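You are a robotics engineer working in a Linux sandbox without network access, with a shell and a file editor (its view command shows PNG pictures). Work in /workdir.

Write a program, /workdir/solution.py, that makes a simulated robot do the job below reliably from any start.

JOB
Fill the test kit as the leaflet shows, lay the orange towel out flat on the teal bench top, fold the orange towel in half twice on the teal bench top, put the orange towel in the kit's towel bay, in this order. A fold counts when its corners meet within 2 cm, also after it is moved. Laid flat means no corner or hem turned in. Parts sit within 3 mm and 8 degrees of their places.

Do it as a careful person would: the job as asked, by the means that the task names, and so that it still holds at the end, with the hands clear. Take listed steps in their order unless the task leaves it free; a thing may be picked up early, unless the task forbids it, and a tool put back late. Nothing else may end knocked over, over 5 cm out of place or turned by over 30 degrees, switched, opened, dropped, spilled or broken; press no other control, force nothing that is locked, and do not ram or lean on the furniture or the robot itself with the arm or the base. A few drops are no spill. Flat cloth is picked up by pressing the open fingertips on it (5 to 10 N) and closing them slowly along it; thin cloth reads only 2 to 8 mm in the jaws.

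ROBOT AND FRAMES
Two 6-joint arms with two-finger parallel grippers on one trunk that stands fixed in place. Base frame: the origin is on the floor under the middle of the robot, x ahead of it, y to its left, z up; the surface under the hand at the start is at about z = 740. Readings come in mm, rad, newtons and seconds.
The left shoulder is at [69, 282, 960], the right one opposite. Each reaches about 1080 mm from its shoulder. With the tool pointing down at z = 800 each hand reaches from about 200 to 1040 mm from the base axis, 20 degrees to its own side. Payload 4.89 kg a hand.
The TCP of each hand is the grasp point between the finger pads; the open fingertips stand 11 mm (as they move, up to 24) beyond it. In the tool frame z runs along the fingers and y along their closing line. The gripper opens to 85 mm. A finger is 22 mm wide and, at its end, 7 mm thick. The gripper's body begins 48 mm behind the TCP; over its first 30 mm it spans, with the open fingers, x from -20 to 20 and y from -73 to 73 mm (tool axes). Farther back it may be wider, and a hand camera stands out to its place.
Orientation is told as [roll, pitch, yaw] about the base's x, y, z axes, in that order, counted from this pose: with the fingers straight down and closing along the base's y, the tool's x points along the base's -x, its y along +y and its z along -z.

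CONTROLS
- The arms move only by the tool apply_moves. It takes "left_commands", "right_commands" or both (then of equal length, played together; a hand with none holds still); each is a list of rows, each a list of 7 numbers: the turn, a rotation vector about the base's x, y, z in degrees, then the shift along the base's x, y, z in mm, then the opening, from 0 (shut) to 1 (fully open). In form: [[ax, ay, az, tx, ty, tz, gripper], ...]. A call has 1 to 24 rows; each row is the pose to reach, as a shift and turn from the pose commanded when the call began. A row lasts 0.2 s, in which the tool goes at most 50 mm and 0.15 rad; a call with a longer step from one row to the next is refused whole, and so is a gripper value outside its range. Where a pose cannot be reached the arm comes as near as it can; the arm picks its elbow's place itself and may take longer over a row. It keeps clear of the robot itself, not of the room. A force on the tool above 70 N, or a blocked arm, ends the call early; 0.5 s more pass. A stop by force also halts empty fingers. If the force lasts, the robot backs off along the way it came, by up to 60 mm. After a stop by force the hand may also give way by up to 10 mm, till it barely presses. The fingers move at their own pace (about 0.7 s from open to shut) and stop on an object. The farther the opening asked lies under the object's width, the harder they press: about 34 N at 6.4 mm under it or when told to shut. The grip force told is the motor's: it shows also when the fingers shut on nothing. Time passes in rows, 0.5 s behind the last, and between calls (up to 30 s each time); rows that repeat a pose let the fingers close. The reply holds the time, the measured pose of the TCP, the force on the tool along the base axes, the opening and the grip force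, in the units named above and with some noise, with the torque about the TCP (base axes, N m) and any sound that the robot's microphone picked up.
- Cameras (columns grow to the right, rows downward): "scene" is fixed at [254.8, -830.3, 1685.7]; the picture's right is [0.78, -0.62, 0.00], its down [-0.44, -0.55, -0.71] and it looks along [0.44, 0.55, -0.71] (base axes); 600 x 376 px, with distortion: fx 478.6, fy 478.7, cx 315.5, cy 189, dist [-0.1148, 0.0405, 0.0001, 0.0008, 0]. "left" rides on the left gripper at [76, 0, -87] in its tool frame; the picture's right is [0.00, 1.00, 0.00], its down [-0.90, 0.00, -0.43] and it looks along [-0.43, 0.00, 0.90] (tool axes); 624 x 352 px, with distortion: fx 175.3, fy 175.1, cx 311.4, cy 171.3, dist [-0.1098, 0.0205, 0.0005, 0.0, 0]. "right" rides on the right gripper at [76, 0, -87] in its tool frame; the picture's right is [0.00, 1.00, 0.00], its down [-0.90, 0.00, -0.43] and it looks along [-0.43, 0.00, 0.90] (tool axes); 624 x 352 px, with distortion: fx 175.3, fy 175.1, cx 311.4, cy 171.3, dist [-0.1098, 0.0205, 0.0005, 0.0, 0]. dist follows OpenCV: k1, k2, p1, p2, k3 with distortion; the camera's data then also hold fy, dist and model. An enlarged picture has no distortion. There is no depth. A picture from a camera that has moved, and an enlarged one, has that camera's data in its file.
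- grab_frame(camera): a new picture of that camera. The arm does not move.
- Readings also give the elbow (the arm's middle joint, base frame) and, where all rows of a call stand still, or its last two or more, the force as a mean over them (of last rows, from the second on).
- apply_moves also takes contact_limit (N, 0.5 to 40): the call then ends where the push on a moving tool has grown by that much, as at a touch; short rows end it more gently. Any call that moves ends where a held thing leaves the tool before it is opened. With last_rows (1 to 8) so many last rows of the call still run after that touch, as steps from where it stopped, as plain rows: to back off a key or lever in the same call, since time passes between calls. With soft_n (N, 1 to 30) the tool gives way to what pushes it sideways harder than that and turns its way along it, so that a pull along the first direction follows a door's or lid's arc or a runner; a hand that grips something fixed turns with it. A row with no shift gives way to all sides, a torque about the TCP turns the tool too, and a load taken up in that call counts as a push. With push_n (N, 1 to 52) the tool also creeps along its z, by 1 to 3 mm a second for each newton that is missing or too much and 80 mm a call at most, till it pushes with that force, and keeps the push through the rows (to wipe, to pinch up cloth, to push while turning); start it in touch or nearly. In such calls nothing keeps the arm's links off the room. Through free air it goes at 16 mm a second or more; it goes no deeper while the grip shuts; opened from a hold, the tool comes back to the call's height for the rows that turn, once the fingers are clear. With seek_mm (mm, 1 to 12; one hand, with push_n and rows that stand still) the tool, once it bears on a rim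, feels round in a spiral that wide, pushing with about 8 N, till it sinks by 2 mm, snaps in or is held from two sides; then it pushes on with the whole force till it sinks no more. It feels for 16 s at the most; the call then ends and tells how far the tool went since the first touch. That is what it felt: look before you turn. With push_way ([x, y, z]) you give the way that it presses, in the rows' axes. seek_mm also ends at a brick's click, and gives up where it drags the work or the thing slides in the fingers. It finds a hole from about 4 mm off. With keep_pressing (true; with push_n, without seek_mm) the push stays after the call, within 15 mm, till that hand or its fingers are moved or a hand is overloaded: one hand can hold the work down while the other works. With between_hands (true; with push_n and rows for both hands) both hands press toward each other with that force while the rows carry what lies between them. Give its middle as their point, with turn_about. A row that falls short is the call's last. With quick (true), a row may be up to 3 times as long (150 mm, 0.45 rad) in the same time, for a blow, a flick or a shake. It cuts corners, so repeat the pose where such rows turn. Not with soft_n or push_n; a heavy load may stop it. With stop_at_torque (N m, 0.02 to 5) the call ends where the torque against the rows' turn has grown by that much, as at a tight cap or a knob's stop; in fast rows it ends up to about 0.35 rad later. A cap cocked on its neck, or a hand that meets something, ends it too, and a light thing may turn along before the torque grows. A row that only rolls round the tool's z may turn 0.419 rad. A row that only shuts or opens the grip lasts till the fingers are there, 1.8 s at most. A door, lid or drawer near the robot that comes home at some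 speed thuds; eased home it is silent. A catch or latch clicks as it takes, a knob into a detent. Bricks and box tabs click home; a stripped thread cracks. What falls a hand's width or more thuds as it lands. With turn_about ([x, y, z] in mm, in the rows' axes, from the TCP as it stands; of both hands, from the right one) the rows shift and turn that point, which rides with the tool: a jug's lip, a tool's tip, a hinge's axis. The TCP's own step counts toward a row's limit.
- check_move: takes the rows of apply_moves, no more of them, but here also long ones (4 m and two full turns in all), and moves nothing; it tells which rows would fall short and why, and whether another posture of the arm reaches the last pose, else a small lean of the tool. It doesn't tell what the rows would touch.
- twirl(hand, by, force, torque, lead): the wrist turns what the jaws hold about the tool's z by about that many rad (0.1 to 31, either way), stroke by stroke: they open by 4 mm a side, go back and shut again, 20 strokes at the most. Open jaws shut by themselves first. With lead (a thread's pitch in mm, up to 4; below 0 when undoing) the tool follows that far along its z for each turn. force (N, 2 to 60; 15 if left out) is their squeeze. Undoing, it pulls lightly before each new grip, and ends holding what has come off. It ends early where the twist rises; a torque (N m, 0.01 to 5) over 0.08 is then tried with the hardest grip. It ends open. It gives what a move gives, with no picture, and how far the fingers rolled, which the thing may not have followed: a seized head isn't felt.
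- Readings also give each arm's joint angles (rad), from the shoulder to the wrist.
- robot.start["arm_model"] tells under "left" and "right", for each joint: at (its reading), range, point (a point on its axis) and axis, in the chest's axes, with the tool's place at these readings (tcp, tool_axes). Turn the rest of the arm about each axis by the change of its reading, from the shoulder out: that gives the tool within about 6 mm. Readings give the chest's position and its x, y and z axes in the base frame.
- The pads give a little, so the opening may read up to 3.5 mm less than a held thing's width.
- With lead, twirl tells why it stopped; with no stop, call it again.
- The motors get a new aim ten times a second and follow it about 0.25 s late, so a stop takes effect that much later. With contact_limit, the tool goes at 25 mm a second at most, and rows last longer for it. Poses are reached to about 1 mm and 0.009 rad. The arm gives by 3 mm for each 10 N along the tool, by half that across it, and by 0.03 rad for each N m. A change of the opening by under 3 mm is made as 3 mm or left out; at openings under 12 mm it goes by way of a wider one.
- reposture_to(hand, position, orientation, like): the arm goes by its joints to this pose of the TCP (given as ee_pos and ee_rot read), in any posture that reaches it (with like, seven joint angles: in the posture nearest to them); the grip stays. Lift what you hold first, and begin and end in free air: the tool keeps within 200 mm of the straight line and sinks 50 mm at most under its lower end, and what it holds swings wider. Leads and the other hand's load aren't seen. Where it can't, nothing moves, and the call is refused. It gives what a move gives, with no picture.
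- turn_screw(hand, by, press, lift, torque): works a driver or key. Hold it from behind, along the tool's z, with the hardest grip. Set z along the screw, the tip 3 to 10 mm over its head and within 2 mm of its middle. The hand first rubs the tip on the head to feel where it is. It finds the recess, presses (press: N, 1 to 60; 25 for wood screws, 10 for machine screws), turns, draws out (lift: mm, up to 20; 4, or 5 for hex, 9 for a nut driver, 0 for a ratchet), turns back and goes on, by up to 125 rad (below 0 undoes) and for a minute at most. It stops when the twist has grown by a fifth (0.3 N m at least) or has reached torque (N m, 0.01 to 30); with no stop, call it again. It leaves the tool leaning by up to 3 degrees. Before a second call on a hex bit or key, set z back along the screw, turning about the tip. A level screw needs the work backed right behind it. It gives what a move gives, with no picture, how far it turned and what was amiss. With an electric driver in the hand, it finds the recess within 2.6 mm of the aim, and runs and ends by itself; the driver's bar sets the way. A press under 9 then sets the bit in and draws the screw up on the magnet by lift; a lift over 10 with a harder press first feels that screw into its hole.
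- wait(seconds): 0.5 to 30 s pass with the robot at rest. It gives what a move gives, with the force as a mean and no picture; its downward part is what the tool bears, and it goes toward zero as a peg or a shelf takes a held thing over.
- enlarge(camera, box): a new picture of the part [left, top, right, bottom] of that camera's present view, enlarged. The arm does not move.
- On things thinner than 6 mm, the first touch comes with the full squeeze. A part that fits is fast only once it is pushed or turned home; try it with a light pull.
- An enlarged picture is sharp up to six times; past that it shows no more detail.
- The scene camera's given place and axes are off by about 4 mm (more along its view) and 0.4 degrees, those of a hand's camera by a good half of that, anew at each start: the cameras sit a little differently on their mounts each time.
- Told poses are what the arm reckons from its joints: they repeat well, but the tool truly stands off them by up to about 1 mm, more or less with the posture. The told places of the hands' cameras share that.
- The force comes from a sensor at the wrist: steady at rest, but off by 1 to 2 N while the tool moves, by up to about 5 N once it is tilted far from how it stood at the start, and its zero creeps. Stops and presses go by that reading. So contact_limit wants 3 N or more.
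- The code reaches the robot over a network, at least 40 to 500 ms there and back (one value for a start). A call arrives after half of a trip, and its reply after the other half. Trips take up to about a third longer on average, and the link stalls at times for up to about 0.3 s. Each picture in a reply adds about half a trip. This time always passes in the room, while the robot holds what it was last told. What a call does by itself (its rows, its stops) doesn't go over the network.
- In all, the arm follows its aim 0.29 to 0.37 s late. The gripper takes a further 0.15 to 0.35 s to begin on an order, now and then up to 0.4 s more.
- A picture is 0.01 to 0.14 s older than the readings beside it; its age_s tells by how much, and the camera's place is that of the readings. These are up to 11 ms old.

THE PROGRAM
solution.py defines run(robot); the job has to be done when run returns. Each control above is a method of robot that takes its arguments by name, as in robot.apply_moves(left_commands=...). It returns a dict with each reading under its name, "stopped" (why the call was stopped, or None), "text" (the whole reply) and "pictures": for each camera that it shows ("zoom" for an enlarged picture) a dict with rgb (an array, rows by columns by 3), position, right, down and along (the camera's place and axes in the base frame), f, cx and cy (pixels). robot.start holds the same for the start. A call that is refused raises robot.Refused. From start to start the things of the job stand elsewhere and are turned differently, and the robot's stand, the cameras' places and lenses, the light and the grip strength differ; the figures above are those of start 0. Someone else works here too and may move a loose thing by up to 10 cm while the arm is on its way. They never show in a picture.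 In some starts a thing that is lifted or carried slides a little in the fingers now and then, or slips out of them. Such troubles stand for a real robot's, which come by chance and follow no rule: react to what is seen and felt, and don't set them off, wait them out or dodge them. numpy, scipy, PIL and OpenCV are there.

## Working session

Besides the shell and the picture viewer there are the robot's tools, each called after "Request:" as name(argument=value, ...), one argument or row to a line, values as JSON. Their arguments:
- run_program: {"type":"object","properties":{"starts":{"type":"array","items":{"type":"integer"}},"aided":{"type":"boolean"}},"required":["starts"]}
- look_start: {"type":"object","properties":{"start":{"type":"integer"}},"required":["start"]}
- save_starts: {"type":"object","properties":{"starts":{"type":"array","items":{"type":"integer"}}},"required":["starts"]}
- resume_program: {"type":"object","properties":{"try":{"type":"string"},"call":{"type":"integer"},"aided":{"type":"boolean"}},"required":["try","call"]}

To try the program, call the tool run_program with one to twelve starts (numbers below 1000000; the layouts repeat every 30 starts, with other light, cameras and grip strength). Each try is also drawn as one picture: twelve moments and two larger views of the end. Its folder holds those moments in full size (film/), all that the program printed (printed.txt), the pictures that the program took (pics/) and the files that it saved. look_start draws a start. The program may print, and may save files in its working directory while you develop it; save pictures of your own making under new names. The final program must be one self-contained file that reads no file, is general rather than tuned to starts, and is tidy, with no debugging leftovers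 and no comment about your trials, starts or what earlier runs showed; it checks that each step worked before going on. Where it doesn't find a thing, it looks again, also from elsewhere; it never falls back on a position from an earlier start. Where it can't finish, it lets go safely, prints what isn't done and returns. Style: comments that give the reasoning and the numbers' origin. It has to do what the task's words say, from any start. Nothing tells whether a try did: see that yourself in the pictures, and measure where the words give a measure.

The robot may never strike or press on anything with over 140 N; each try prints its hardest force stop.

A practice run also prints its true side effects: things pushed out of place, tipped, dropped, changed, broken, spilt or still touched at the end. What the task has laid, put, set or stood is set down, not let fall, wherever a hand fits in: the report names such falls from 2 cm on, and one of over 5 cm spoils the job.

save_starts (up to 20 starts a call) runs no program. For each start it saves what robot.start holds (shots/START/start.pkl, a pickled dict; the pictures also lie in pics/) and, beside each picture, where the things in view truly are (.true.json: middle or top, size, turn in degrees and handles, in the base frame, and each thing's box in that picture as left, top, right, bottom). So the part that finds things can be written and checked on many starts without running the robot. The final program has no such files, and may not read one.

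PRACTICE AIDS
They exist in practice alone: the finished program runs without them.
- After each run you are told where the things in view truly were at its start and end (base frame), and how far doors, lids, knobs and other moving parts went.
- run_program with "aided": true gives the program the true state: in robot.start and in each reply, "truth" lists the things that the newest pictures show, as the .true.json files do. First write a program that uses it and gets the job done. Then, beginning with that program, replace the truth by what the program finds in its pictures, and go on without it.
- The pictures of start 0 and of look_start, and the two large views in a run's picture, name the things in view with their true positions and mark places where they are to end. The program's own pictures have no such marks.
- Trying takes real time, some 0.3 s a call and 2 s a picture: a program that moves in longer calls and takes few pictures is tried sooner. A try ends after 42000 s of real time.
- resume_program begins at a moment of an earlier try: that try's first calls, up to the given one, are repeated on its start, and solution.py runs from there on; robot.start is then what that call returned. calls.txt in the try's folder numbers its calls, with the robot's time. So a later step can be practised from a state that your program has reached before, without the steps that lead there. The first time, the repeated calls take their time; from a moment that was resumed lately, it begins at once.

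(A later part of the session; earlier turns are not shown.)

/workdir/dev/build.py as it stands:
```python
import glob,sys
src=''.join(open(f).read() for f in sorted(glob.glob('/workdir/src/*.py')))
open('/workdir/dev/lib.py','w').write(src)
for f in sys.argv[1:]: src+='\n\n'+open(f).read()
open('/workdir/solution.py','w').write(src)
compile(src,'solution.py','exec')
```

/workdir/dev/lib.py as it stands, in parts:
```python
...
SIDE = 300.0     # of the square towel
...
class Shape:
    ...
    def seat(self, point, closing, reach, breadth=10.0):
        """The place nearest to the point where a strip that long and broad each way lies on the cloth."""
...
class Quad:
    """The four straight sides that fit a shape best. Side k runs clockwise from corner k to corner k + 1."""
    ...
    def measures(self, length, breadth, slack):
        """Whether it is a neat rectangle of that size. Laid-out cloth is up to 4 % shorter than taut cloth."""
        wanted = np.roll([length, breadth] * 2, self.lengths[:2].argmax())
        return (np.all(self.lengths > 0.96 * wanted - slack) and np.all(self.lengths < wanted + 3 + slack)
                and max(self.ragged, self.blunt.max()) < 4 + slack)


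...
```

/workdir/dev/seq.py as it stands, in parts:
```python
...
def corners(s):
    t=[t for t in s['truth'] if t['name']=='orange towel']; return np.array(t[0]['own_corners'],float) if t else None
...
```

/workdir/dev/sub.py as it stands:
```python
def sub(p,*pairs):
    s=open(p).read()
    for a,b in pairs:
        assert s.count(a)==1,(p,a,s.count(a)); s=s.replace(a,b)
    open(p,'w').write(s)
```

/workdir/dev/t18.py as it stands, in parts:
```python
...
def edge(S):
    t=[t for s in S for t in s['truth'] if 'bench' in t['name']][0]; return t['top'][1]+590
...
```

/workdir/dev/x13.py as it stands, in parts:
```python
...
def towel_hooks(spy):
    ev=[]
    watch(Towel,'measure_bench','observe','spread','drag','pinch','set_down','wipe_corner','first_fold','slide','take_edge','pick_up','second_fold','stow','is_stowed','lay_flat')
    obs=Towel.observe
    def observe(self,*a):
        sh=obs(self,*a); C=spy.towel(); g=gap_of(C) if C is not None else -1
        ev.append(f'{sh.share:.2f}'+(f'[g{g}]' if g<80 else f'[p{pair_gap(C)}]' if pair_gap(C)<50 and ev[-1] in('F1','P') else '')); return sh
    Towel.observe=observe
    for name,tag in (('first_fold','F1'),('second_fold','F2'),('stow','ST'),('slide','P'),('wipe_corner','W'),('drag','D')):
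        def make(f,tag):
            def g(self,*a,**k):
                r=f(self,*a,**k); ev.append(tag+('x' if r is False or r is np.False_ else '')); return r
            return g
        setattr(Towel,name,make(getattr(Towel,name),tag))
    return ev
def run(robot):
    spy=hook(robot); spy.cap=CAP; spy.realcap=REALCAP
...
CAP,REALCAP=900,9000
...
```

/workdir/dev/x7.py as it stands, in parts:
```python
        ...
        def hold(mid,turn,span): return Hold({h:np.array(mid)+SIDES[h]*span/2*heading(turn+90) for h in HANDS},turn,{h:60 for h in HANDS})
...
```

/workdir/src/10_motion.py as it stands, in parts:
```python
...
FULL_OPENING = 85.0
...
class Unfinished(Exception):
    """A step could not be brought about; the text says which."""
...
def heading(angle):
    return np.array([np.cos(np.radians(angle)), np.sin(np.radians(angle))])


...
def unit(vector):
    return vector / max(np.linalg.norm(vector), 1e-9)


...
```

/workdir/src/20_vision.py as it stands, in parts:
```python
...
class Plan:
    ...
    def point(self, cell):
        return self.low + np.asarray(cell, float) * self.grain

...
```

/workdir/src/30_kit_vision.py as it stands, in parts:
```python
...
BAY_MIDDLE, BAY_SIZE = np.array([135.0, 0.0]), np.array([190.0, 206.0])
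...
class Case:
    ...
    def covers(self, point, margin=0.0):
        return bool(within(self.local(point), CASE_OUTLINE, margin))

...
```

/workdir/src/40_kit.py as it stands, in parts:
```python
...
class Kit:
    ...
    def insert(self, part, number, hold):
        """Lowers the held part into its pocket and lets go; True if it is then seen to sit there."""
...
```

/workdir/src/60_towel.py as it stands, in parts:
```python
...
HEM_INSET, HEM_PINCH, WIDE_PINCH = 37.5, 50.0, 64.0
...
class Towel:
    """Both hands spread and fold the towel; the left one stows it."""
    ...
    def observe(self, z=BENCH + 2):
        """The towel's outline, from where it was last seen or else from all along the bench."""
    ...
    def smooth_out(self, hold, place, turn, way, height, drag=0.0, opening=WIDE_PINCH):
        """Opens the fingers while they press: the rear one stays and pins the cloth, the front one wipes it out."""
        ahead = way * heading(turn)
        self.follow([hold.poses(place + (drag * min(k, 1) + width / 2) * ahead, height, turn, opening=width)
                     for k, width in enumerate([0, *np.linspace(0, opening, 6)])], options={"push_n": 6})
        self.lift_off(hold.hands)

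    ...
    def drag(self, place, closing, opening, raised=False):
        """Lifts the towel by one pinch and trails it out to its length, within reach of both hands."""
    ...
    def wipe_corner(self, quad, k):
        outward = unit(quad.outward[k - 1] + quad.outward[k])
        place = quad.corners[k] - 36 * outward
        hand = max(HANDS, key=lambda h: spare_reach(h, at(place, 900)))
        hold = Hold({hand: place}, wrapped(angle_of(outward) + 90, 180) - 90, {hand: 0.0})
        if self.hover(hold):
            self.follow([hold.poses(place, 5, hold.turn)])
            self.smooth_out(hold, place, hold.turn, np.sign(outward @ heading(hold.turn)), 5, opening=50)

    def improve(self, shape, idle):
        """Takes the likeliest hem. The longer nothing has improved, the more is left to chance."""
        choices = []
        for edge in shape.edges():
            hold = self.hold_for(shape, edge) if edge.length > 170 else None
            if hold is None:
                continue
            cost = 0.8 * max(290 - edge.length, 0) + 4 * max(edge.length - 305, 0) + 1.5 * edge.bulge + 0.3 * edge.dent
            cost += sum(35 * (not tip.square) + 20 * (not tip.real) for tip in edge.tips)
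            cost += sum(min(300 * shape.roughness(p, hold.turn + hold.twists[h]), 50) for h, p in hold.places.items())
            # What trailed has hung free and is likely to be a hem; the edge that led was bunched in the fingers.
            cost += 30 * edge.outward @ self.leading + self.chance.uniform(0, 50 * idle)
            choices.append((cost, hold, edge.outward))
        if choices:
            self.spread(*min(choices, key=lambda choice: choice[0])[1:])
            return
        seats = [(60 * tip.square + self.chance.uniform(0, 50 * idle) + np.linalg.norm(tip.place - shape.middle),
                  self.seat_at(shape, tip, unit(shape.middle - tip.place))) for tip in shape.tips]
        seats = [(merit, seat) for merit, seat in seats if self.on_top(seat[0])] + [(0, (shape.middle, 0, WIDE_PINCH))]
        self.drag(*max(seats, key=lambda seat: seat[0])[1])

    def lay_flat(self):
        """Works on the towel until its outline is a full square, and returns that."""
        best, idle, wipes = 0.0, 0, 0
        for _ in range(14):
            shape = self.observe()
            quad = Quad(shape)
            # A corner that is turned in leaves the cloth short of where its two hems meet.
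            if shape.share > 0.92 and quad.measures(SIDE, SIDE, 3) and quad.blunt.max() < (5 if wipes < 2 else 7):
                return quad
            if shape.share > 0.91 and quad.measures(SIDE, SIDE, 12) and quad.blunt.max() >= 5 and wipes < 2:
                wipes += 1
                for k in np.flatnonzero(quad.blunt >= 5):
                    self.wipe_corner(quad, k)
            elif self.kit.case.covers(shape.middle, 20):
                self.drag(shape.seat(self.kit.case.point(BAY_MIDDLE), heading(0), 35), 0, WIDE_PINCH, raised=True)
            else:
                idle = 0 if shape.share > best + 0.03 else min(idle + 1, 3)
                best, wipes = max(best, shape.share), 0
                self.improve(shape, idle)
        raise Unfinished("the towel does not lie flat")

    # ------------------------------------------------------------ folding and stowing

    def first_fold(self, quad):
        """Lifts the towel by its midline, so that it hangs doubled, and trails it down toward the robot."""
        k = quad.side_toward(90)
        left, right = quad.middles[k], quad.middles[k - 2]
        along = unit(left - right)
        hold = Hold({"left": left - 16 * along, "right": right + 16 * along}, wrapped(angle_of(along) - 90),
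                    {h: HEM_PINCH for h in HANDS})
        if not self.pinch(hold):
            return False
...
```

```bash
cd /workdir && python3 - <<'EOF'
import sys,re; sys.path.insert(0,'dev')
from sub import sub
p='src/60_towel.py'
sub(p,
("""        outward = unit(quad.outward[k - 1] + quad.outward[k])
        place = quad.corners[k] - 36 * outward
""","""        outward = unit(quad.outward[k - 1] + quad.outward[k])
        # A corner that is turned in reaches twice as far inward as its fold does; the wipe begins behind it.
        inset = np.clip(2 * quad.blunt[k] + 14, 36, 90)
        place = quad.corners[k] - inset * outward
"""),
("""            self.smooth_out(hold, place, hold.turn, np.sign(outward @ heading(hold.turn)), 5, opening=50)
""","""            self.smooth_out(hold, place, hold.turn, np.sign(outward @ heading(hold.turn)), 5,
                            opening=min(inset + 14, FULL_OPENING))
"""),
("""    def improve(self, shape, idle):
        \"\"\"Takes the likeliest hem. The longer nothing has improved, the more is left to chance.\"\"\"
""","""    def improve(self, shape, idle, turn_over=False):
        \"\"\"Takes the likeliest hem. The longer nothing has improved, the more is left to chance. Trailed the other
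        way, the towel comes to lie on its other face.\"\"\"
"""),
("choices.append((cost, hold, edge.outward))","choices.append((cost, hold, -edge.outward if turn_over else edge.outward))"))
s=open(p).read()
a=s.index("    def lay_flat(self):"); b=s.index("    # ------------------------------------------------------------ folding and stowing")
s=s[:a]+'''    def lay_flat(self):
        """Works on the towel until its outline is a full square, and returns that."""
        best, idle, wipes = 0.0, 0, 0
        for _ in range(20):
            shape = self.observe()
            quad = Quad(shape)
            # Wrinkles leave a corner up to 7 mm short of where its hems meet; one that is turned in stays 13 mm short.
            blunt = quad.blunt.max()
            if shape.share > 0.92 and quad.measures(SIDE, SIDE, 4) and (blunt < 5 or wipes):
                return quad
            nearly = shape.share > 0.9 and quad.lengths.min() > 0.92 * SIDE and quad.lengths.max() < 1.05 * SIDE
            if nearly and 5 <= blunt < 45 and wipes < (2 if blunt < 11 else 1):
                wipes += 1
                for k in np.flatnonzero(quad.blunt >= max(5, blunt / 2)):
                    self.wipe_corner(quad, k)
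            elif nearly and 11 <= blunt < 45:
                # A corner that wiping does not open is underneath, and too light to fall open when it hangs.
                self.improve(shape, 0, turn_over=True)
                quad, wipes = Quad(self.observe()), 0
                k = (quad.blunt * ((quad.corners - self.last_seen) @ self.leading < 0)).argmax()
                if 11 <= quad.blunt[k] < 45:
                    self.wipe_corner(quad, k)
            elif self.kit.case.covers(shape.middle, 20):
                self.drag(shape.seat(self.kit.case.point(BAY_MIDDLE), heading(0), 35), 0, WIDE_PINCH, raised=True)
            else:
                idle = 0 if shape.share > best + 0.03 else min(idle + 1, 3)
                best, wipes = max(best, shape.share), 0
                self.improve(shape, idle)
        raise Unfinished("the towel does not lie flat")

'''+s[b:]
open(p,'w').write(s)
EOF
cat > dev/x17.py <<'EOF'
RESUME_MOUNT=np.array([0.8381,-0.30416,0.10736,0.00874,-0.00291,0.00533]); CAP=1300
EOF
python3 - <<'EOF'
import sys; sys.path.insert(0,'/workdir/dev')
from sub import sub
sub('/workdir/dev/x13.py',("    return ev\n","""    imp=Towel.improve
    def improve(self,*a,**k):
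        if k.get('turn_over'): ev.append('FLIP')
        return imp(self,*a,**k)
    Towel.improve=improve
    return ev
"""),("ev.append(f'{sh.share:.2f}'+","ev.append(f'{sh.share:.2f}'+(f'b{Quad(sh).blunt.max():.0f}' if sh.share>.9 else '')+"))
EOF
python3 dev/build.py dev/harness.py dev/x13.py dev/x17.py && python3 dev/mock2.py | tail -2 && python3 dev/mock3.py | tail -2 | cut -c1-250; grep -n "def locate_case" -A28 src/40_kit.py
```

```text
kit0@2 0.97b1[g0] F1 0.50[g0] P 0.50[g0] F2 0.26[g0] P 0.25[g0] ST 0.24[g0]
mock time 144 state 5
kit0@2 0.95b27 W 0.96b27 FLIP 0.95b27 W 0.95b26 W 0.95b27 FLIP 0.95b27 W 0.95b26 W 0.96b27 FLIP 0.95b27 W 0.95b27 W 0.96b27 FLIP 0.95b27 W 0.95b26 W 0.95b27 FLIP 0.95b27 W 0.95b27 W 0.96b27 FLIP 0.95b27 W 0.95b26 W 0.96b27 FLIP 0.95b27 W 0.95b26 W 0.
mock time 505 state 0
50:    def locate_case(self, opening=FULL_OPENING):
51-        overhead = [at(self.case.point((CAMERA_ARM + 10, 0)), 1000)] if self.case else []
52-        for lookout in overhead + LOOKOUTS:
53-            self.rise_to(lookout, opening)
54-            view = self.look(WIDE)
55-            case = find_case(view)
56-            if case is None:
57-                continue
58-            self.case = refine_case(view, case, self.empty)[0] if len(self.empty) > 2 else case
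59-            if len(self.empty) <= 2:
60-                # Too few rims are left to go by, so the outer dials stand in for them.
61-                red, blue = (measure_part(view, self.belonging(n)) for n in (0, 2))
62-                if red and blue:
63-                    self.case = Case((red.place + blue.place) / 2, angle_of(blue.place - red.place) - 90)
64-            return view
65-        raise Unfinished("the kit's case is not to be seen")
66-
67-    def calibrate(self):
68-        for _ in range(3):
69-            views = [self.locate_case()]
70-            middle = at(self.case.point((-28, 0)), FOAM + 110)
71-            self.go((middle, facing(-60), None))
72-            for yaw in (-90, 90):
73-                self.go((None, facing(yaw), None))
74-                views.append(self.look([152, 50, 472, 230]))
75-            mount, case, error = fit_mount(views, self.case)
76-            # The views disagree when the case was moved between them.
77-            if error < 0.35 and np.abs(mount[:3]).max() < 9:
78-                self.eyes.mount["right"], self.case = mount, case
```

```bash
cd /workdir; ls; ls src dev runs; wc -l src/*.py solution.py
```

```text
dev
out
pics
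runs
shots
solution.py
src
start0
dev:
60_towel_old.py
base.py
build.py
cam.py
cols.py
dims.py
expo.py
fitcase.py
harness.py
kin.py
lib.py
main_kit.py
mock.py
mock2.py
mock3.py
mont.py
old_60_towel.txt
old_60_towel_013.txt
pk.py
rs.py
seq.py
sf.py
sg.py
sheet.py
sq.py
src_ctx6
states.py
sub.py
t1.py
t10.py
t11.py
t12.py
t13.py
t14.py
t15.py
t16.py
t17.py
t18.py
t19.py
t2.py
t20.py
t21.py
t22.py
t23.py
t24.py
t3.py
t4.py
t5.py
t6.py
t7.py
t8.py
t9.py
x0.py
x1.py
x10.py
x11.py
x12.py
x13.py
x14.py
x15.py
x16.py
x17.py
x2.py
x3.py
x4.py
x5.py
x6.py
x7.py
x8.py
x9.py

runs:
004_start7
005_start7
006_start7
007_start10
007_start11
007_start3
007_start8
008_start10
009_start11
009_start12
009_start13
009_start15
009_start16
009_start18
009_start23
009_start24
009_start26
009_start27
009_start3
009_start9
010_start11
010_start12
010_start13
010_start15
010_start16
010_start18
010_start23
010_start24
010_start26
010_start27
010_start3
010_start9
011_start18
012_start0
012_start1
012_start10
012_start11
012_start2
012_start3
012_start4
012_start5
012_start6
012_start7
012_start8
012_start9
013_start12
013_start13
013_start14
013_start15
013_start16
013_start17
013_start18
013_start19
013_start20
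013_start21
013_start22
013_start23
014_start0
014_start1
014_start2
014_start3
015_start0
016_start0
017_start30
017_start31
017_start32
017_start33
017_start34
017_start35
017_start36
017_start37
017_start38
017_start39
017_start40
017_start41
018_start42
018_start43
018_start44
018_start45
018_start46
018_start47
018_start48
018_start49
018_start50
018_start51
018_start52
018_start53
019_start31
020_start31
021_start31
022_start31
023_start51
023_start60
023_start61
023_start62
023_start63
023_start64
023_start65
023_start66
023_start67
023_start68
023_start70
023_start71
024_start31
025_start101
025_start72
025_start73
025_start74
025_start75
025_start76
025_start77
025_start78
025_start79
025_start80
025_start83
025_start94
026_start31
027_start120
027_start121
027_start122
027_start123
027_start125
027_start126
027_start127
027_start128
027_start129
027_start130
027_start131
027_start135
028_start122

src:
10_motion.py
20_vision.py
30_kit_vision.py
40_kit.py
50_towel_vision.py
60_towel.py
90_run.py
   166 src/10_motion.py
   138 src/20_vision.py
   339 src/30_kit_vision.py
   385 src/40_kit.py
   169 src/50_towel_vision.py
   481 src/60_towel.py
    25 src/90_run.py
  1828 solution.py
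  3531 total
```

```bash
cd /workdir; cat src/10_motion.py src/20_vision.py src/50_towel_vision.py src/90_run.py
```

```text
import cv2
import numpy as np
from scipy import ndimage
from scipy.optimize import least_squares
from scipy.spatial.transform import Rotation

HANDS = ("left", "right")
SIDES = {"left": 1.0, "right": -1.0}
BENCH = 740.0                          # height of the bench top
FULL_OPENING = 85.0
TOOL_DOWN = np.diag([-1.0, 1.0, -1.0])  # tool axes at roll = pitch = yaw = 0
UP = np.array([0.0, 0.0, 1.0])


class Unfinished(Exception):
    """A step could not be brought about; the text says which."""


def facing(yaw=0.0, pitch=0.0, roll=0.0):
    """Tool axes for angles in degrees."""
    return Rotation.from_euler("xyz", [roll, pitch, yaw], degrees=True).as_matrix() @ TOOL_DOWN


def heading(angle):
    return np.array([np.cos(np.radians(angle)), np.sin(np.radians(angle))])


def tilted(direction, angle):
    """The turn that leans an upright tool's body toward a direction."""
    return Rotation.from_rotvec(at(heading(direction + 90), 0.0) * np.radians(angle)).as_matrix()


def angle_of(vector):
    return float(np.degrees(np.arctan2(vector[1], vector[0])))


def wrapped(angle, period=360.0):
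    return (angle + period / 2) % period - period / 2


def turned(points, angle):
    c, s = heading(angle)
    return np.asarray(points, float) @ np.array([[c, s], [-s, c]])


def unit(vector):
    return vector / max(np.linalg.norm(vector), 1e-9)


def at(xy, z):
    """Ground-plan points lifted to a height."""
    xy = np.asarray(xy, float)[..., :2]
    return np.concatenate([xy, np.broadcast_to(z, xy.shape[:-1])[..., None]], -1)


def tip_length(opening):
    """How far the fingertips stand beyond the TCP: they swing on 57 mm links, 24 mm out when shut."""
    return np.sqrt(57.15 ** 2 - (opening / 2 - 5) ** 2) - 32.9


def arm_plane(hand, wrist):
    """The wrist's offset from the arm's swing axis, and the direction of the arm's plane, which passes 134 mm
    outside of the wrist. These lengths and those below are read from the robot's arm model."""
    offset = wrist - (60.0, 420.0 * SIDES[hand], 960.0)
    return offset, angle_of(offset) + SIDES[hand] * np.degrees(np.arcsin(134 / max(np.hypot(*offset[:2]), 134)))


def spare_reach(hand, position, axes=TOOL_DOWN):
    """How much farther the arm could stretch: its long links measure 813 mm together, then comes one of 100 mm
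    at right angles to the tool, then 242 mm along the tool."""
    offset, plane = arm_plane(hand, position - 242 * axes[:, 2])
    outward = at(heading(plane), 0.0)
    link = unit(np.cross(axes[:, 2], at(heading(plane + 90), 0.0)))
    offset = offset - 100 * link * np.sign(link @ outward)
    return 813 - np.hypot(offset @ outward, offset[2])


def most_yaw(hand, point):
    """The wrist turns 175 degrees from the arm's own plane."""
    return min(arm_plane(hand, at(point, 960.0))[1] + 168, 162)


class Arms:
    """Moves in absolute poses. A goal is (position, axes, opening in mm); None keeps a value."""

    def __init__(self, robot):
        self.robot = robot
        self.reply = robot.start
        self.aim = {h: (self.position(h), self.axes(h)) for h in HANDS}
        self.opening = {h: 0.0 if self.reply[h + "_grip_force"] > 5 else min(self.width(h), FULL_OPENING)
                        for h in HANDS}

    def position(self, hand):
        return np.array(self.reply[hand + "_ee_pos"], float)

    def axes(self, hand):
        return Rotation.from_euler("xyz", self.reply[hand + "_ee_rot"]).as_matrix() @ TOOL_DOWN

    def yaw(self, hand):
        return angle_of(self.aim[hand][1][:, 1]) - 90.0

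    def width(self, hand):
        return self.reply[hand + "_grip_width"]

    def force(self, hand):
        return np.array(self.reply.get(hand + "_mean force", self.reply[hand + "_force"]), float)

    def move(self, step=48.0, options=None, **goals):
        """Goes through the goals in straight lines, the hands in step. Returns why it stopped, or None."""
        goals = {h: g if isinstance(g, list) else [g] for h, g in goals.items()}
        now = {h: (*self.aim[h], self.opening[h]) for h in goals}
        paths = {h: [] for h in goals}
        for leg in zip(*goals.values()):
            ends = {h: tuple(old if new is None else new for old, new in zip(now[h], goal))
                    for h, goal in zip(goals, leg)}
            shifts = {h: np.asarray(ends[h][0], float) - now[h][0] for h in goals}
            turns = {h: Rotation.from_matrix(ends[h][1] @ now[h][1].T).as_rotvec() for h in goals}
            count = 1
            for h in goals:
                if min(abs(now[h][1][2, 2]), abs(ends[h][1][2, 2])) > 0.7:
                    # The wrist cannot pass through a half turn, so it must turn by way of yaw 0.
                    a, b = (wrapped(angle_of(pose[1][:, 1]) - 90.0) for pose in (now[h], ends[h]))
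                    if abs(b - a) > 175 and turns[h][2] * (b - a) < 0:
                        turns[h] -= 2 * np.pi * unit(turns[h])
                # A row may turn 0.15 rad, or 0.419 rad when it does nothing but roll.
                rolls = not shifts[h].any() and np.linalg.norm(np.cross(turns[h], now[h][1][:, 2])) < 1e-4
                count = max(count, int(np.ceil(np.linalg.norm(shifts[h]) / step)),
                            int(np.ceil(np.linalg.norm(turns[h]) / (0.36 if rolls else 0.145))))
            for h in goals:
                paths[h] += [(now[h][0] + shifts[h] * part,
                              Rotation.from_rotvec(turns[h] * part).as_matrix() @ now[h][1], ends[h][2])
                             for part in np.arange(1, count + 1) / count]
                now[h] = paths[h][-1]
        return self.play(paths, options or {})

    def play(self, paths, options):
        length = len(next(iter(paths.values())))
        for first in range(0, length, 24):
            commands = {}
            for h, path in paths.items():
                position, axes = self.aim[h]
                commands[h + "_commands"] = [
                    [*Rotation.from_matrix(a @ axes.T).as_rotvec(degrees=True).tolist(), *(p - position).tolist(),
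                     float(np.clip(opening / FULL_OPENING, 0, 1))] for p, a, opening in path[first:first + 24]]
            self.reply = self.robot.apply_moves(**commands, **options)
            stopped = self.reply["stopped"]
            for h, path in paths.items():
                position, axes, self.opening[h] = path[first:first + 24][-1]
                # Stops, presses and rows that fall short leave the aim where the tool is.
                miss = np.linalg.norm(self.position(h) - position)
                if stopped or "push_n" in options or miss > 3:
                    position, axes = self.position(h), self.axes(h)
                self.aim[h] = (position, axes)
                if miss > 12 and "push_n" not in options:
                    stopped = stopped or "out of reach"
            if stopped:
                return stopped
        return None

    def grip(self, **openings):
        return self.move(**{h: (None, None, opening) for h, opening in openings.items()})

    def above(self, hand, height):
        """The point at that height straight over the hand, or its own place if that is higher."""
        position = self.aim[hand][0]
        return at(position, max(height, position[2]))


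# ---------------------------------------------------------------- cameras

TEAL = np.array([78.0, 130.0, 128.0])   # the bench colour that every picture is balanced to
WIDE = [112, 0, 512, 226]               # boxes to enlarge: all of the view above the fingers,
MIDDLE = [162, 20, 462, 190]            # the stretch straight under the camera,
CLOSE = [207, 100, 417, 218]            # and the stretch under the fingers


class View:
    """One picture with its geometry. mount is the camera's error: shift (mm) and turn (rad) in its own axes."""

    def __init__(self, picture, mount, gain=1.0):
        self.rgb = np.clip(picture["rgb"] * gain, 0, 255).astype(np.uint8)
        # In a much overexposed picture the pale things all run together at the level white.
        self.white = 255 * np.min(gain)
        self.glares = self.white < 160
        self.told_place = np.array(picture["position"], float)
        self.told_axes = np.array([picture["right"], picture["down"], picture["along"]], float)
        self.focal = picture["f"]
        self.centre = np.array([picture["cx"], picture["cy"]], float)
        self.remount(mount)

    def remount(self, mount):
        self.place = self.told_place + mount[:3] @ self.told_axes
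        self.axes = Rotation.from_rotvec(mount[3:]).as_matrix() @ self.told_axes

    def pixels(self, points):
        local = (np.asarray(points, float) - self.place) @ self.axes.T
        return local[..., :2] / np.maximum(local[..., 2:], 1e-3) * self.focal + self.centre

    def rays(self, pixels):
        return at((np.asarray(pixels, float) - self.centre) / self.focal, 1.0) @ self.axes

    def on_plane(self, pixels, z):
        rays = self.rays(pixels)
        return (self.place + rays * ((z - self.place[2]) / rays[..., 2])[..., None])[..., :2]

    def shows(self, points, margin=2):
        pixels = self.pixels(points)
        return ((pixels > margin) & (pixels < np.array(self.rgb.shape[1::-1]) - 1 - margin)).all(-1)

    def sample(self, field, points):
        pixels = self.pixels(points)
        return ndimage.map_coordinates(field, [pixels[..., 1], pixels[..., 0]], order=1, mode="nearest")


class Plan:
    """A view redrawn to scale on a level plane: columns run along x, rows along y."""

    def __init__(self, view, low, high, z, grain):
        self.low, self.grain, self.z = np.asarray(low, float), grain, z
        grid = at(np.stack(np.meshgrid(np.arange(low[0], high[0], grain), np.arange(low[1], high[1], grain)), -1), z)
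        pixels = view.pixels(grid).astype(np.float32)
        self.seen = view.shows(grid, 0)
        self.rgb = cv2.remap(view.rgb, pixels[..., 0], pixels[..., 1], cv2.INTER_LINEAR)

    def point(self, cell):
        return self.low + np.asarray(cell, float) * self.grain

    def cell(self, point):
        return (np.asarray(point, float)[..., :2] - self.low) / self.grain

    def disc(self, diameter):
        size = int(diameter / self.grain) | 1
        return cv2.getStructuringElement(cv2.MORPH_ELLIPSE, (size, size))

    def sample(self, field, points):
        cells = self.cell(points)
        return ndimage.map_coordinates(field, [cells[..., 1], cells[..., 0]], order=1, mode="nearest")


# Hue (OpenCV's 0..180), least saturation and least brightness. Measured hues: red 1, orange 11, brass 21,
# yellow 28, green 69, teal 90, blue 110; the limits lie about half way between neighbours.
COLOURS = {"red": (-8, 4, 100, 35), "orange": (3, 16, 95, 35), "brass": (17, 24, 75, 60),
           "yellow": (25, 37, 100, 100), "brass or yellow": (15, 40, 25, 60),
           "green": (52, 75, 85, 30), "teal": (76, 104, 58, 25), "blue": (102, 125, 100, 30)}


def coloured(rgb, name):
    low, high, saturation, brightness = COLOURS[name]
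    h, s, v = cv2.split(cv2.cvtColor(rgb, cv2.COLOR_RGB2HSV))
    return (((h.astype(int) - low) % 180 <= high - low) & (s >= saturation) & (v >= brightness)).astype(np.uint8)


def warmth(rgb):
    """Red minus blue: high on brass, yellow and orange, about zero on grey, negative on the bench."""
    return rgb[..., 0].astype(np.float32) - rgb[..., 2]


def whiteness(rgb):
    return rgb.min(-1).astype(np.float32)


def circle(radius, count=48):
    return radius * heading(np.arange(count) * 360.0 / count).T


def rim_pixels(view, field, centre, radius, z, span):
    """Where the field rises most steeply, going outward across an expected circle."""
    radii = radius + np.linspace(-span, span, 41)
    points = at(centre + circle(1.0)[:, None] * radii[:, None], z)
    points = points[view.shows(points).all(1)]
    slope = ndimage.gaussian_filter1d(view.sample(field, points), max(1.0, 8.0 / span), axis=1, order=1)
    return view.pixels(points[np.arange(len(points)), slope.argmax(1)])


def fit_circle(view, field, centre, radius, z, spans, keep=None):
    """Centre of a level circle of known size, and the share of its rim that agrees."""
    share = 0.0
    for span in spans:
        points = view.on_plane(rim_pixels(view, field, centre, radius, z, span), z)
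        if keep is not None:
            points = points[keep(points - centre)]
        if len(points) < 12:
            return centre, 0.0
        fit = least_squares(lambda c: np.linalg.norm(points - c, axis=1) - radius, centre, loss="cauchy", f_scale=0.4)
        centre, share = fit.x, float(np.mean(np.abs(fit.fun) < 0.8))
    return centre, share


class Eyes:
    """The hand cameras, each with its own colour balance and mount error."""

    def __init__(self, robot):
        self.robot = robot
        self.mount = {h: np.zeros(6) for h in HANDS}
        self.gain = {h: np.ones(3) for h in HANDS}

    def look(self, hand, box):
        picture = self.robot.enlarge(camera=hand, box=box)["pictures"]["zoom"]
        bench = picture["rgb"][coloured(picture["rgb"], "teal") > 0]
        if len(bench) > 0.25 * picture["rgb"][..., 0].size:
            colour = np.median(bench[::7], axis=0)
            # Where the bench's green and blue are clipped, only its red tells the exposure.
            self.gain[hand] = TEAL / colour if colour.max() < 225 else np.full(3, TEAL[0] / colour[0])
        return View(picture, self.mount[hand], self.gain[hand])


# ---------------------------------------------------------------- seeing the towel

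SIDE = 300.0     # of the square towel


class Tip:
    """A corner of the outline. sides point away from it; blunt is how far the cloth stays short of it."""

    def __init__(self, place, sides, blunt, index, real=True):
        self.place, self.sides, self.blunt, self.index, self.real = place, sides, blunt, index, real
        self.angle = abs(wrapped(angle_of(sides[0]) - angle_of(sides[1])))
        self.square = abs(self.angle - 90) < 14 and blunt < 3.5


class Edge:
    """The stretch of outline from one tip to another; bulge and dent are how far it leaves their chord."""

    def __init__(self, shape, first, second):
        self.tips = first, second
        chord = second.place - first.place
        self.length, self.middle = np.linalg.norm(chord), (first.place + second.place) / 2
        self.outward = turned(unit(chord), 90)
        path = shape.along(first.index, np.arange((second.index - first.index) % len(shape.outline)))
        offsets = (path - self.middle) @ self.outward
        self.bulge, self.dent = max(offsets.max(), 0), max(-offsets.min(), 0)


def fit_line(points):
    """A point on the best line and its direction, from the first points toward the last."""
    middle = points.mean(0)
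    direction = np.linalg.svd(points - middle, full_matrices=False)[2][0]
    return middle, direction * np.sign(direction @ (points[-1] - points[0]))


def cross(a, b):
    return a[..., 0] * b[..., 1] - a[..., 1] * b[..., 0]


def meet(first, second):
    (p, u), (q, v) = first, second
    return p + u * cross(q - p, v) / (cross(u, v) or 1e-9)


class Shape:
    """The towel's outline from above, clockwise, with a point for each mm of its length."""

    def __init__(self, plan, mask):
        self.plan, self.mask = plan, mask
        self.share = mask.sum() * plan.grain ** 2 / SIDE ** 2
        self.middle = plan.point(np.argwhere(mask).mean(0)[::-1])
        self.whole = bool(plan.seen[cv2.dilate(mask, plan.disc(7)) > 0].all())
        ring = plan.point(max(cv2.findContours(mask, cv2.RETR_EXTERNAL, cv2.CHAIN_APPROX_NONE)[0], key=len)[:, 0])
        ring = ndimage.gaussian_filter1d(ring, 1.0, axis=0, mode="wrap")
        run = np.concatenate([[0], np.cumsum(np.linalg.norm(np.diff(ring, axis=0), axis=1))])
        self.outline = np.stack([np.interp(np.arange(run[-1]), run, ring[:, k]) for k in (0, 1)], -1)
        self.tips = self.find_tips()
        # Flat terry changes its brightness by under 1 % a mm; creases do by 2 % and more.
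        inner = cv2.erode(mask, plan.disc(7)).astype(np.float32)
        shade = cv2.GaussianBlur(np.log(plan.rgb.sum(-1, dtype=np.float32) + 10) * inner, (0, 0), 2)
        shade /= np.maximum(cv2.GaussianBlur(inner, (0, 0), 2), 1e-3)
        self.creases = ((np.hypot(*np.gradient(shade)) * inner > 0.015) | (mask == 0)).astype(np.float32)

    def along(self, index, steps):
        return self.outline[(index + np.asarray(steps)) % len(self.outline)]

    def find_tips(self):
        back, ahead = (np.roll(self.outline, steps, 0) - self.outline for steps in (14, -14))
        bend = 180 - np.degrees(np.arctan2(cross(back, ahead), (back * ahead).sum(1))) % 360
        tips = []
        for index in np.flatnonzero((bend > 35) & (bend == ndimage.maximum_filter1d(bend, 25, mode="wrap"))):
            lines = [fit_line(self.along(index, way * np.arange(5, 24))) for way in (-1, 1)]
            sharp = abs(cross(lines[0][1], lines[1][1])) > 0.3
            place = meet(*lines) if sharp else self.outline[index]
            blunt = np.linalg.norm(self.along(index, np.arange(-8, 9)) - place, axis=1).min()
            tips.append(Tip(place if blunt < 6 else self.outline[index], [u for _, u in lines], blunt, index))
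        return tips

    def roughness(self, place, closing):
        """The share of the strip that a pinch gathers there which is creased or bare."""
        lengthwise, crosswise = np.meshgrid(np.arange(-28, 29, 2), np.arange(-8, 9, 2))
        strip = place + turned(np.stack([lengthwise, crosswise], -1), closing)
        return float(self.plan.sample(self.creases, strip).mean())

    def hem_end(self, corner, way):
        """The farthest place, going one way from a corner, up to which the outline may be a single smooth hem."""
        free = min((way * (tip.index - corner.index) - 1) % len(self.outline) for tip in self.tips)
        for length in range(min(free - 15, 280), 175, -10):
            direction = fit_line(self.along(corner.index, way * np.arange(length - 40, length)))[1]
            place, inward = self.along(corner.index, way * length), turned(direction, -90 * way)
            if self.roughness(place - 15 * direction + 37 * inward, angle_of(inward)) < 0.04:
                return Tip(place, [-direction, inward], 0.0, corner.index + way * length, real=False)
        return None

    def edges(self):
        pairs = [(a, b) for a in self.tips for b in self.tips if a is not b]
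        pairs += [(tip, self.hem_end(tip, way))[::way] for tip in self.tips if tip.square for way in (1, -1)]
        return [Edge(self, a, b) for a, b in pairs if a and b]

    def seat(self, point, closing, reach, breadth=10.0):
        """The place nearest to the point where a strip that long and broad each way lies on the cloth."""
        size = int(np.hypot(reach, breadth) / self.plan.grain) + 1
        offsets = np.stack(np.meshgrid(*[np.arange(-size, size + 1) * self.plan.grain] * 2), -1)
        footprint = (np.abs(offsets @ closing) <= reach) & (np.abs(cross(offsets, closing)) <= breadth)
        places = self.plan.point(np.argwhere(cv2.erode(self.mask, footprint.astype(np.uint8)))[:, ::-1])
        return places[np.linalg.norm(places - point, axis=1).argmin()] if len(places) else self.middle


class Quad:
    """The four straight sides that fit a shape best. Side k runs clockwise from corner k to corner k + 1."""

    def __init__(self, shape):
        turn = cv2.minAreaRect(shape.outline.astype(np.float32))[2]
        ends = [(shape.outline @ heading(turn + 45 - 90 * k)).argmax() for k in range(5)]
        paths = [shape.along(a, np.arange(max((b - a) % len(shape.outline), 20))) for a, b in zip(ends, ends[1:])]
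        lines = [fit_line(path[len(path) // 7:-(len(path) // 7)]) for path in paths]
        self.corners = np.array([meet(lines[k - 1], lines[k]) for k in range(4)])
        self.middles = (self.corners + np.roll(self.corners, -1, 0)) / 2
        self.lengths = np.linalg.norm(self.corners - np.roll(self.corners, -1, 0), axis=1)
        self.outward = np.array([turned(direction, 90) for _, direction in lines])
        # How far the cloth stays short of each corner, and how far any side leaves its line.
        self.blunt = np.array([np.linalg.norm(shape.outline - corner, axis=1).min() for corner in self.corners])
        self.ragged = max(np.abs(cross(path[12:-12] - point, direction)).max(initial=0)
                          for path, (point, direction) in zip(paths, lines))

    def side_toward(self, direction):
        return int((self.outward @ heading(direction)).argmax())

    def axis(self, k):
        """A point on the middle line that runs toward side k, and its direction, told from the two flanks alone."""
        return (self.middles[k - 1] + self.middles[k - 3]) / 2, angle_of(self.outward[k - 1] - self.outward[k - 3]) - 90

    def measures(self, length, breadth, slack):
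        """Whether it is a neat rectangle of that size. Laid-out cloth is up to 4 % shorter than taut cloth."""
        wanted = np.roll([length, breadth] * 2, self.lengths[:2].argmax())
        return (np.all(self.lengths > 0.96 * wanted - slack) and np.all(self.lengths < wanted + 3 + slack)
                and max(self.ragged, self.blunt.max()) < 4 + slack)


def find_towel(view, z=BENCH + 2):
    """The largest orange patch in the view, or None."""
    plan = Plan(view, view.place[:2] - 520, view.place[:2] + 520, z, 1.0)
    red, green = plan.rgb[..., 0].astype(np.float32), plan.rgb[..., 1]
    # This ratio is 0.1 where a pixel is half bench and half towel, and holds in shadows and sheen too.
    mask, orange = red - green > 0.1 * (red + green) + 2, coloured(plan.rgb, "orange")
    if view.glares:
        mask, orange = warmth(plan.rgb) > 15, orange | coloured(plan.rgb, "brass")
    count, labels = cv2.connectedComponents(
        cv2.morphologyEx((mask & plan.seen).astype(np.uint8), cv2.MORPH_OPEN, plan.disc(3)))
    areas = np.bincount(labels[orange > 0], minlength=count + 1)
    areas[0] = 0
    return Shape(plan, filled(labels == areas.argmax())) if areas.max() > 2500 else None


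def find_bench_corner(view):
    """The x of the bench's front edge and the y of its left edge; None unless both are in view."""
    plan = Plan(view, view.place[:2] - 330, view.place[:2] + 330, BENCH, 1.0)
    teal = cv2.morphologyEx(coloured(plan.rgb, "teal") & plan.seen, cv2.MORPH_OPEN, plan.disc(11))
    depths = []
    # In both of these each row runs from outside of the bench inward.
    for inside, seen in ((teal, plan.seen), (teal.T[:, ::-1], plan.seen.T[:, ::-1])):
        first = inside.argmax(1)
        rows = inside.any(1) & (first > 8) & seen[np.arange(len(first)), first - 8]
        if rows.sum() < 80:
            return None
        # Where the towel covers the edge the teal begins later, never earlier.
        depths.append(np.percentile(first[rows], 25) - 0.5)
    return plan.point((depths[0], len(teal) - 1 - depths[1]))


def let_go_safely(arms):
    """Lowers whatever a hand still holds until it touches, lets go, and lifts the hands clear."""
    for hand in HANDS:
        if arms.opening[hand] == 0 and arms.width(hand) > 0.5:
            arms.move(step=10, options={"contact_limit": 4}, **{hand: (at(arms.position(hand), TIPS_DOWN + 10), None, None)})
            arms.grip(**{hand: min(arms.width(hand) + 25, FULL_OPENING)})
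        arms.move(**{hand: (arms.above(hand, 950), None, None)})


def run(robot):
    arms, eyes = Arms(robot), Eyes(robot)
    kit = Kit(arms, eyes)
    try:
        # Out of the right hand's way, and out of its pictures.
        arms.move(left=(np.array([480.0, 470.0, 1080.0]), facing(), None))
        kit.fill()
        Towel(arms, eyes, kit).put_away()
        print("Done: the kit is full, and the towel lies folded in its bay.")
    except (Unfinished, robot.Refused) as trouble:
        missing = ", ".join(POCKETS[number][0] for number in kit.empty)
        print(f"Not done: {trouble}.", f"Pockets still empty: {missing}." if missing else "The kit is full.",
              "The towel is not stowed.")
        let_go_safely(arms)
```

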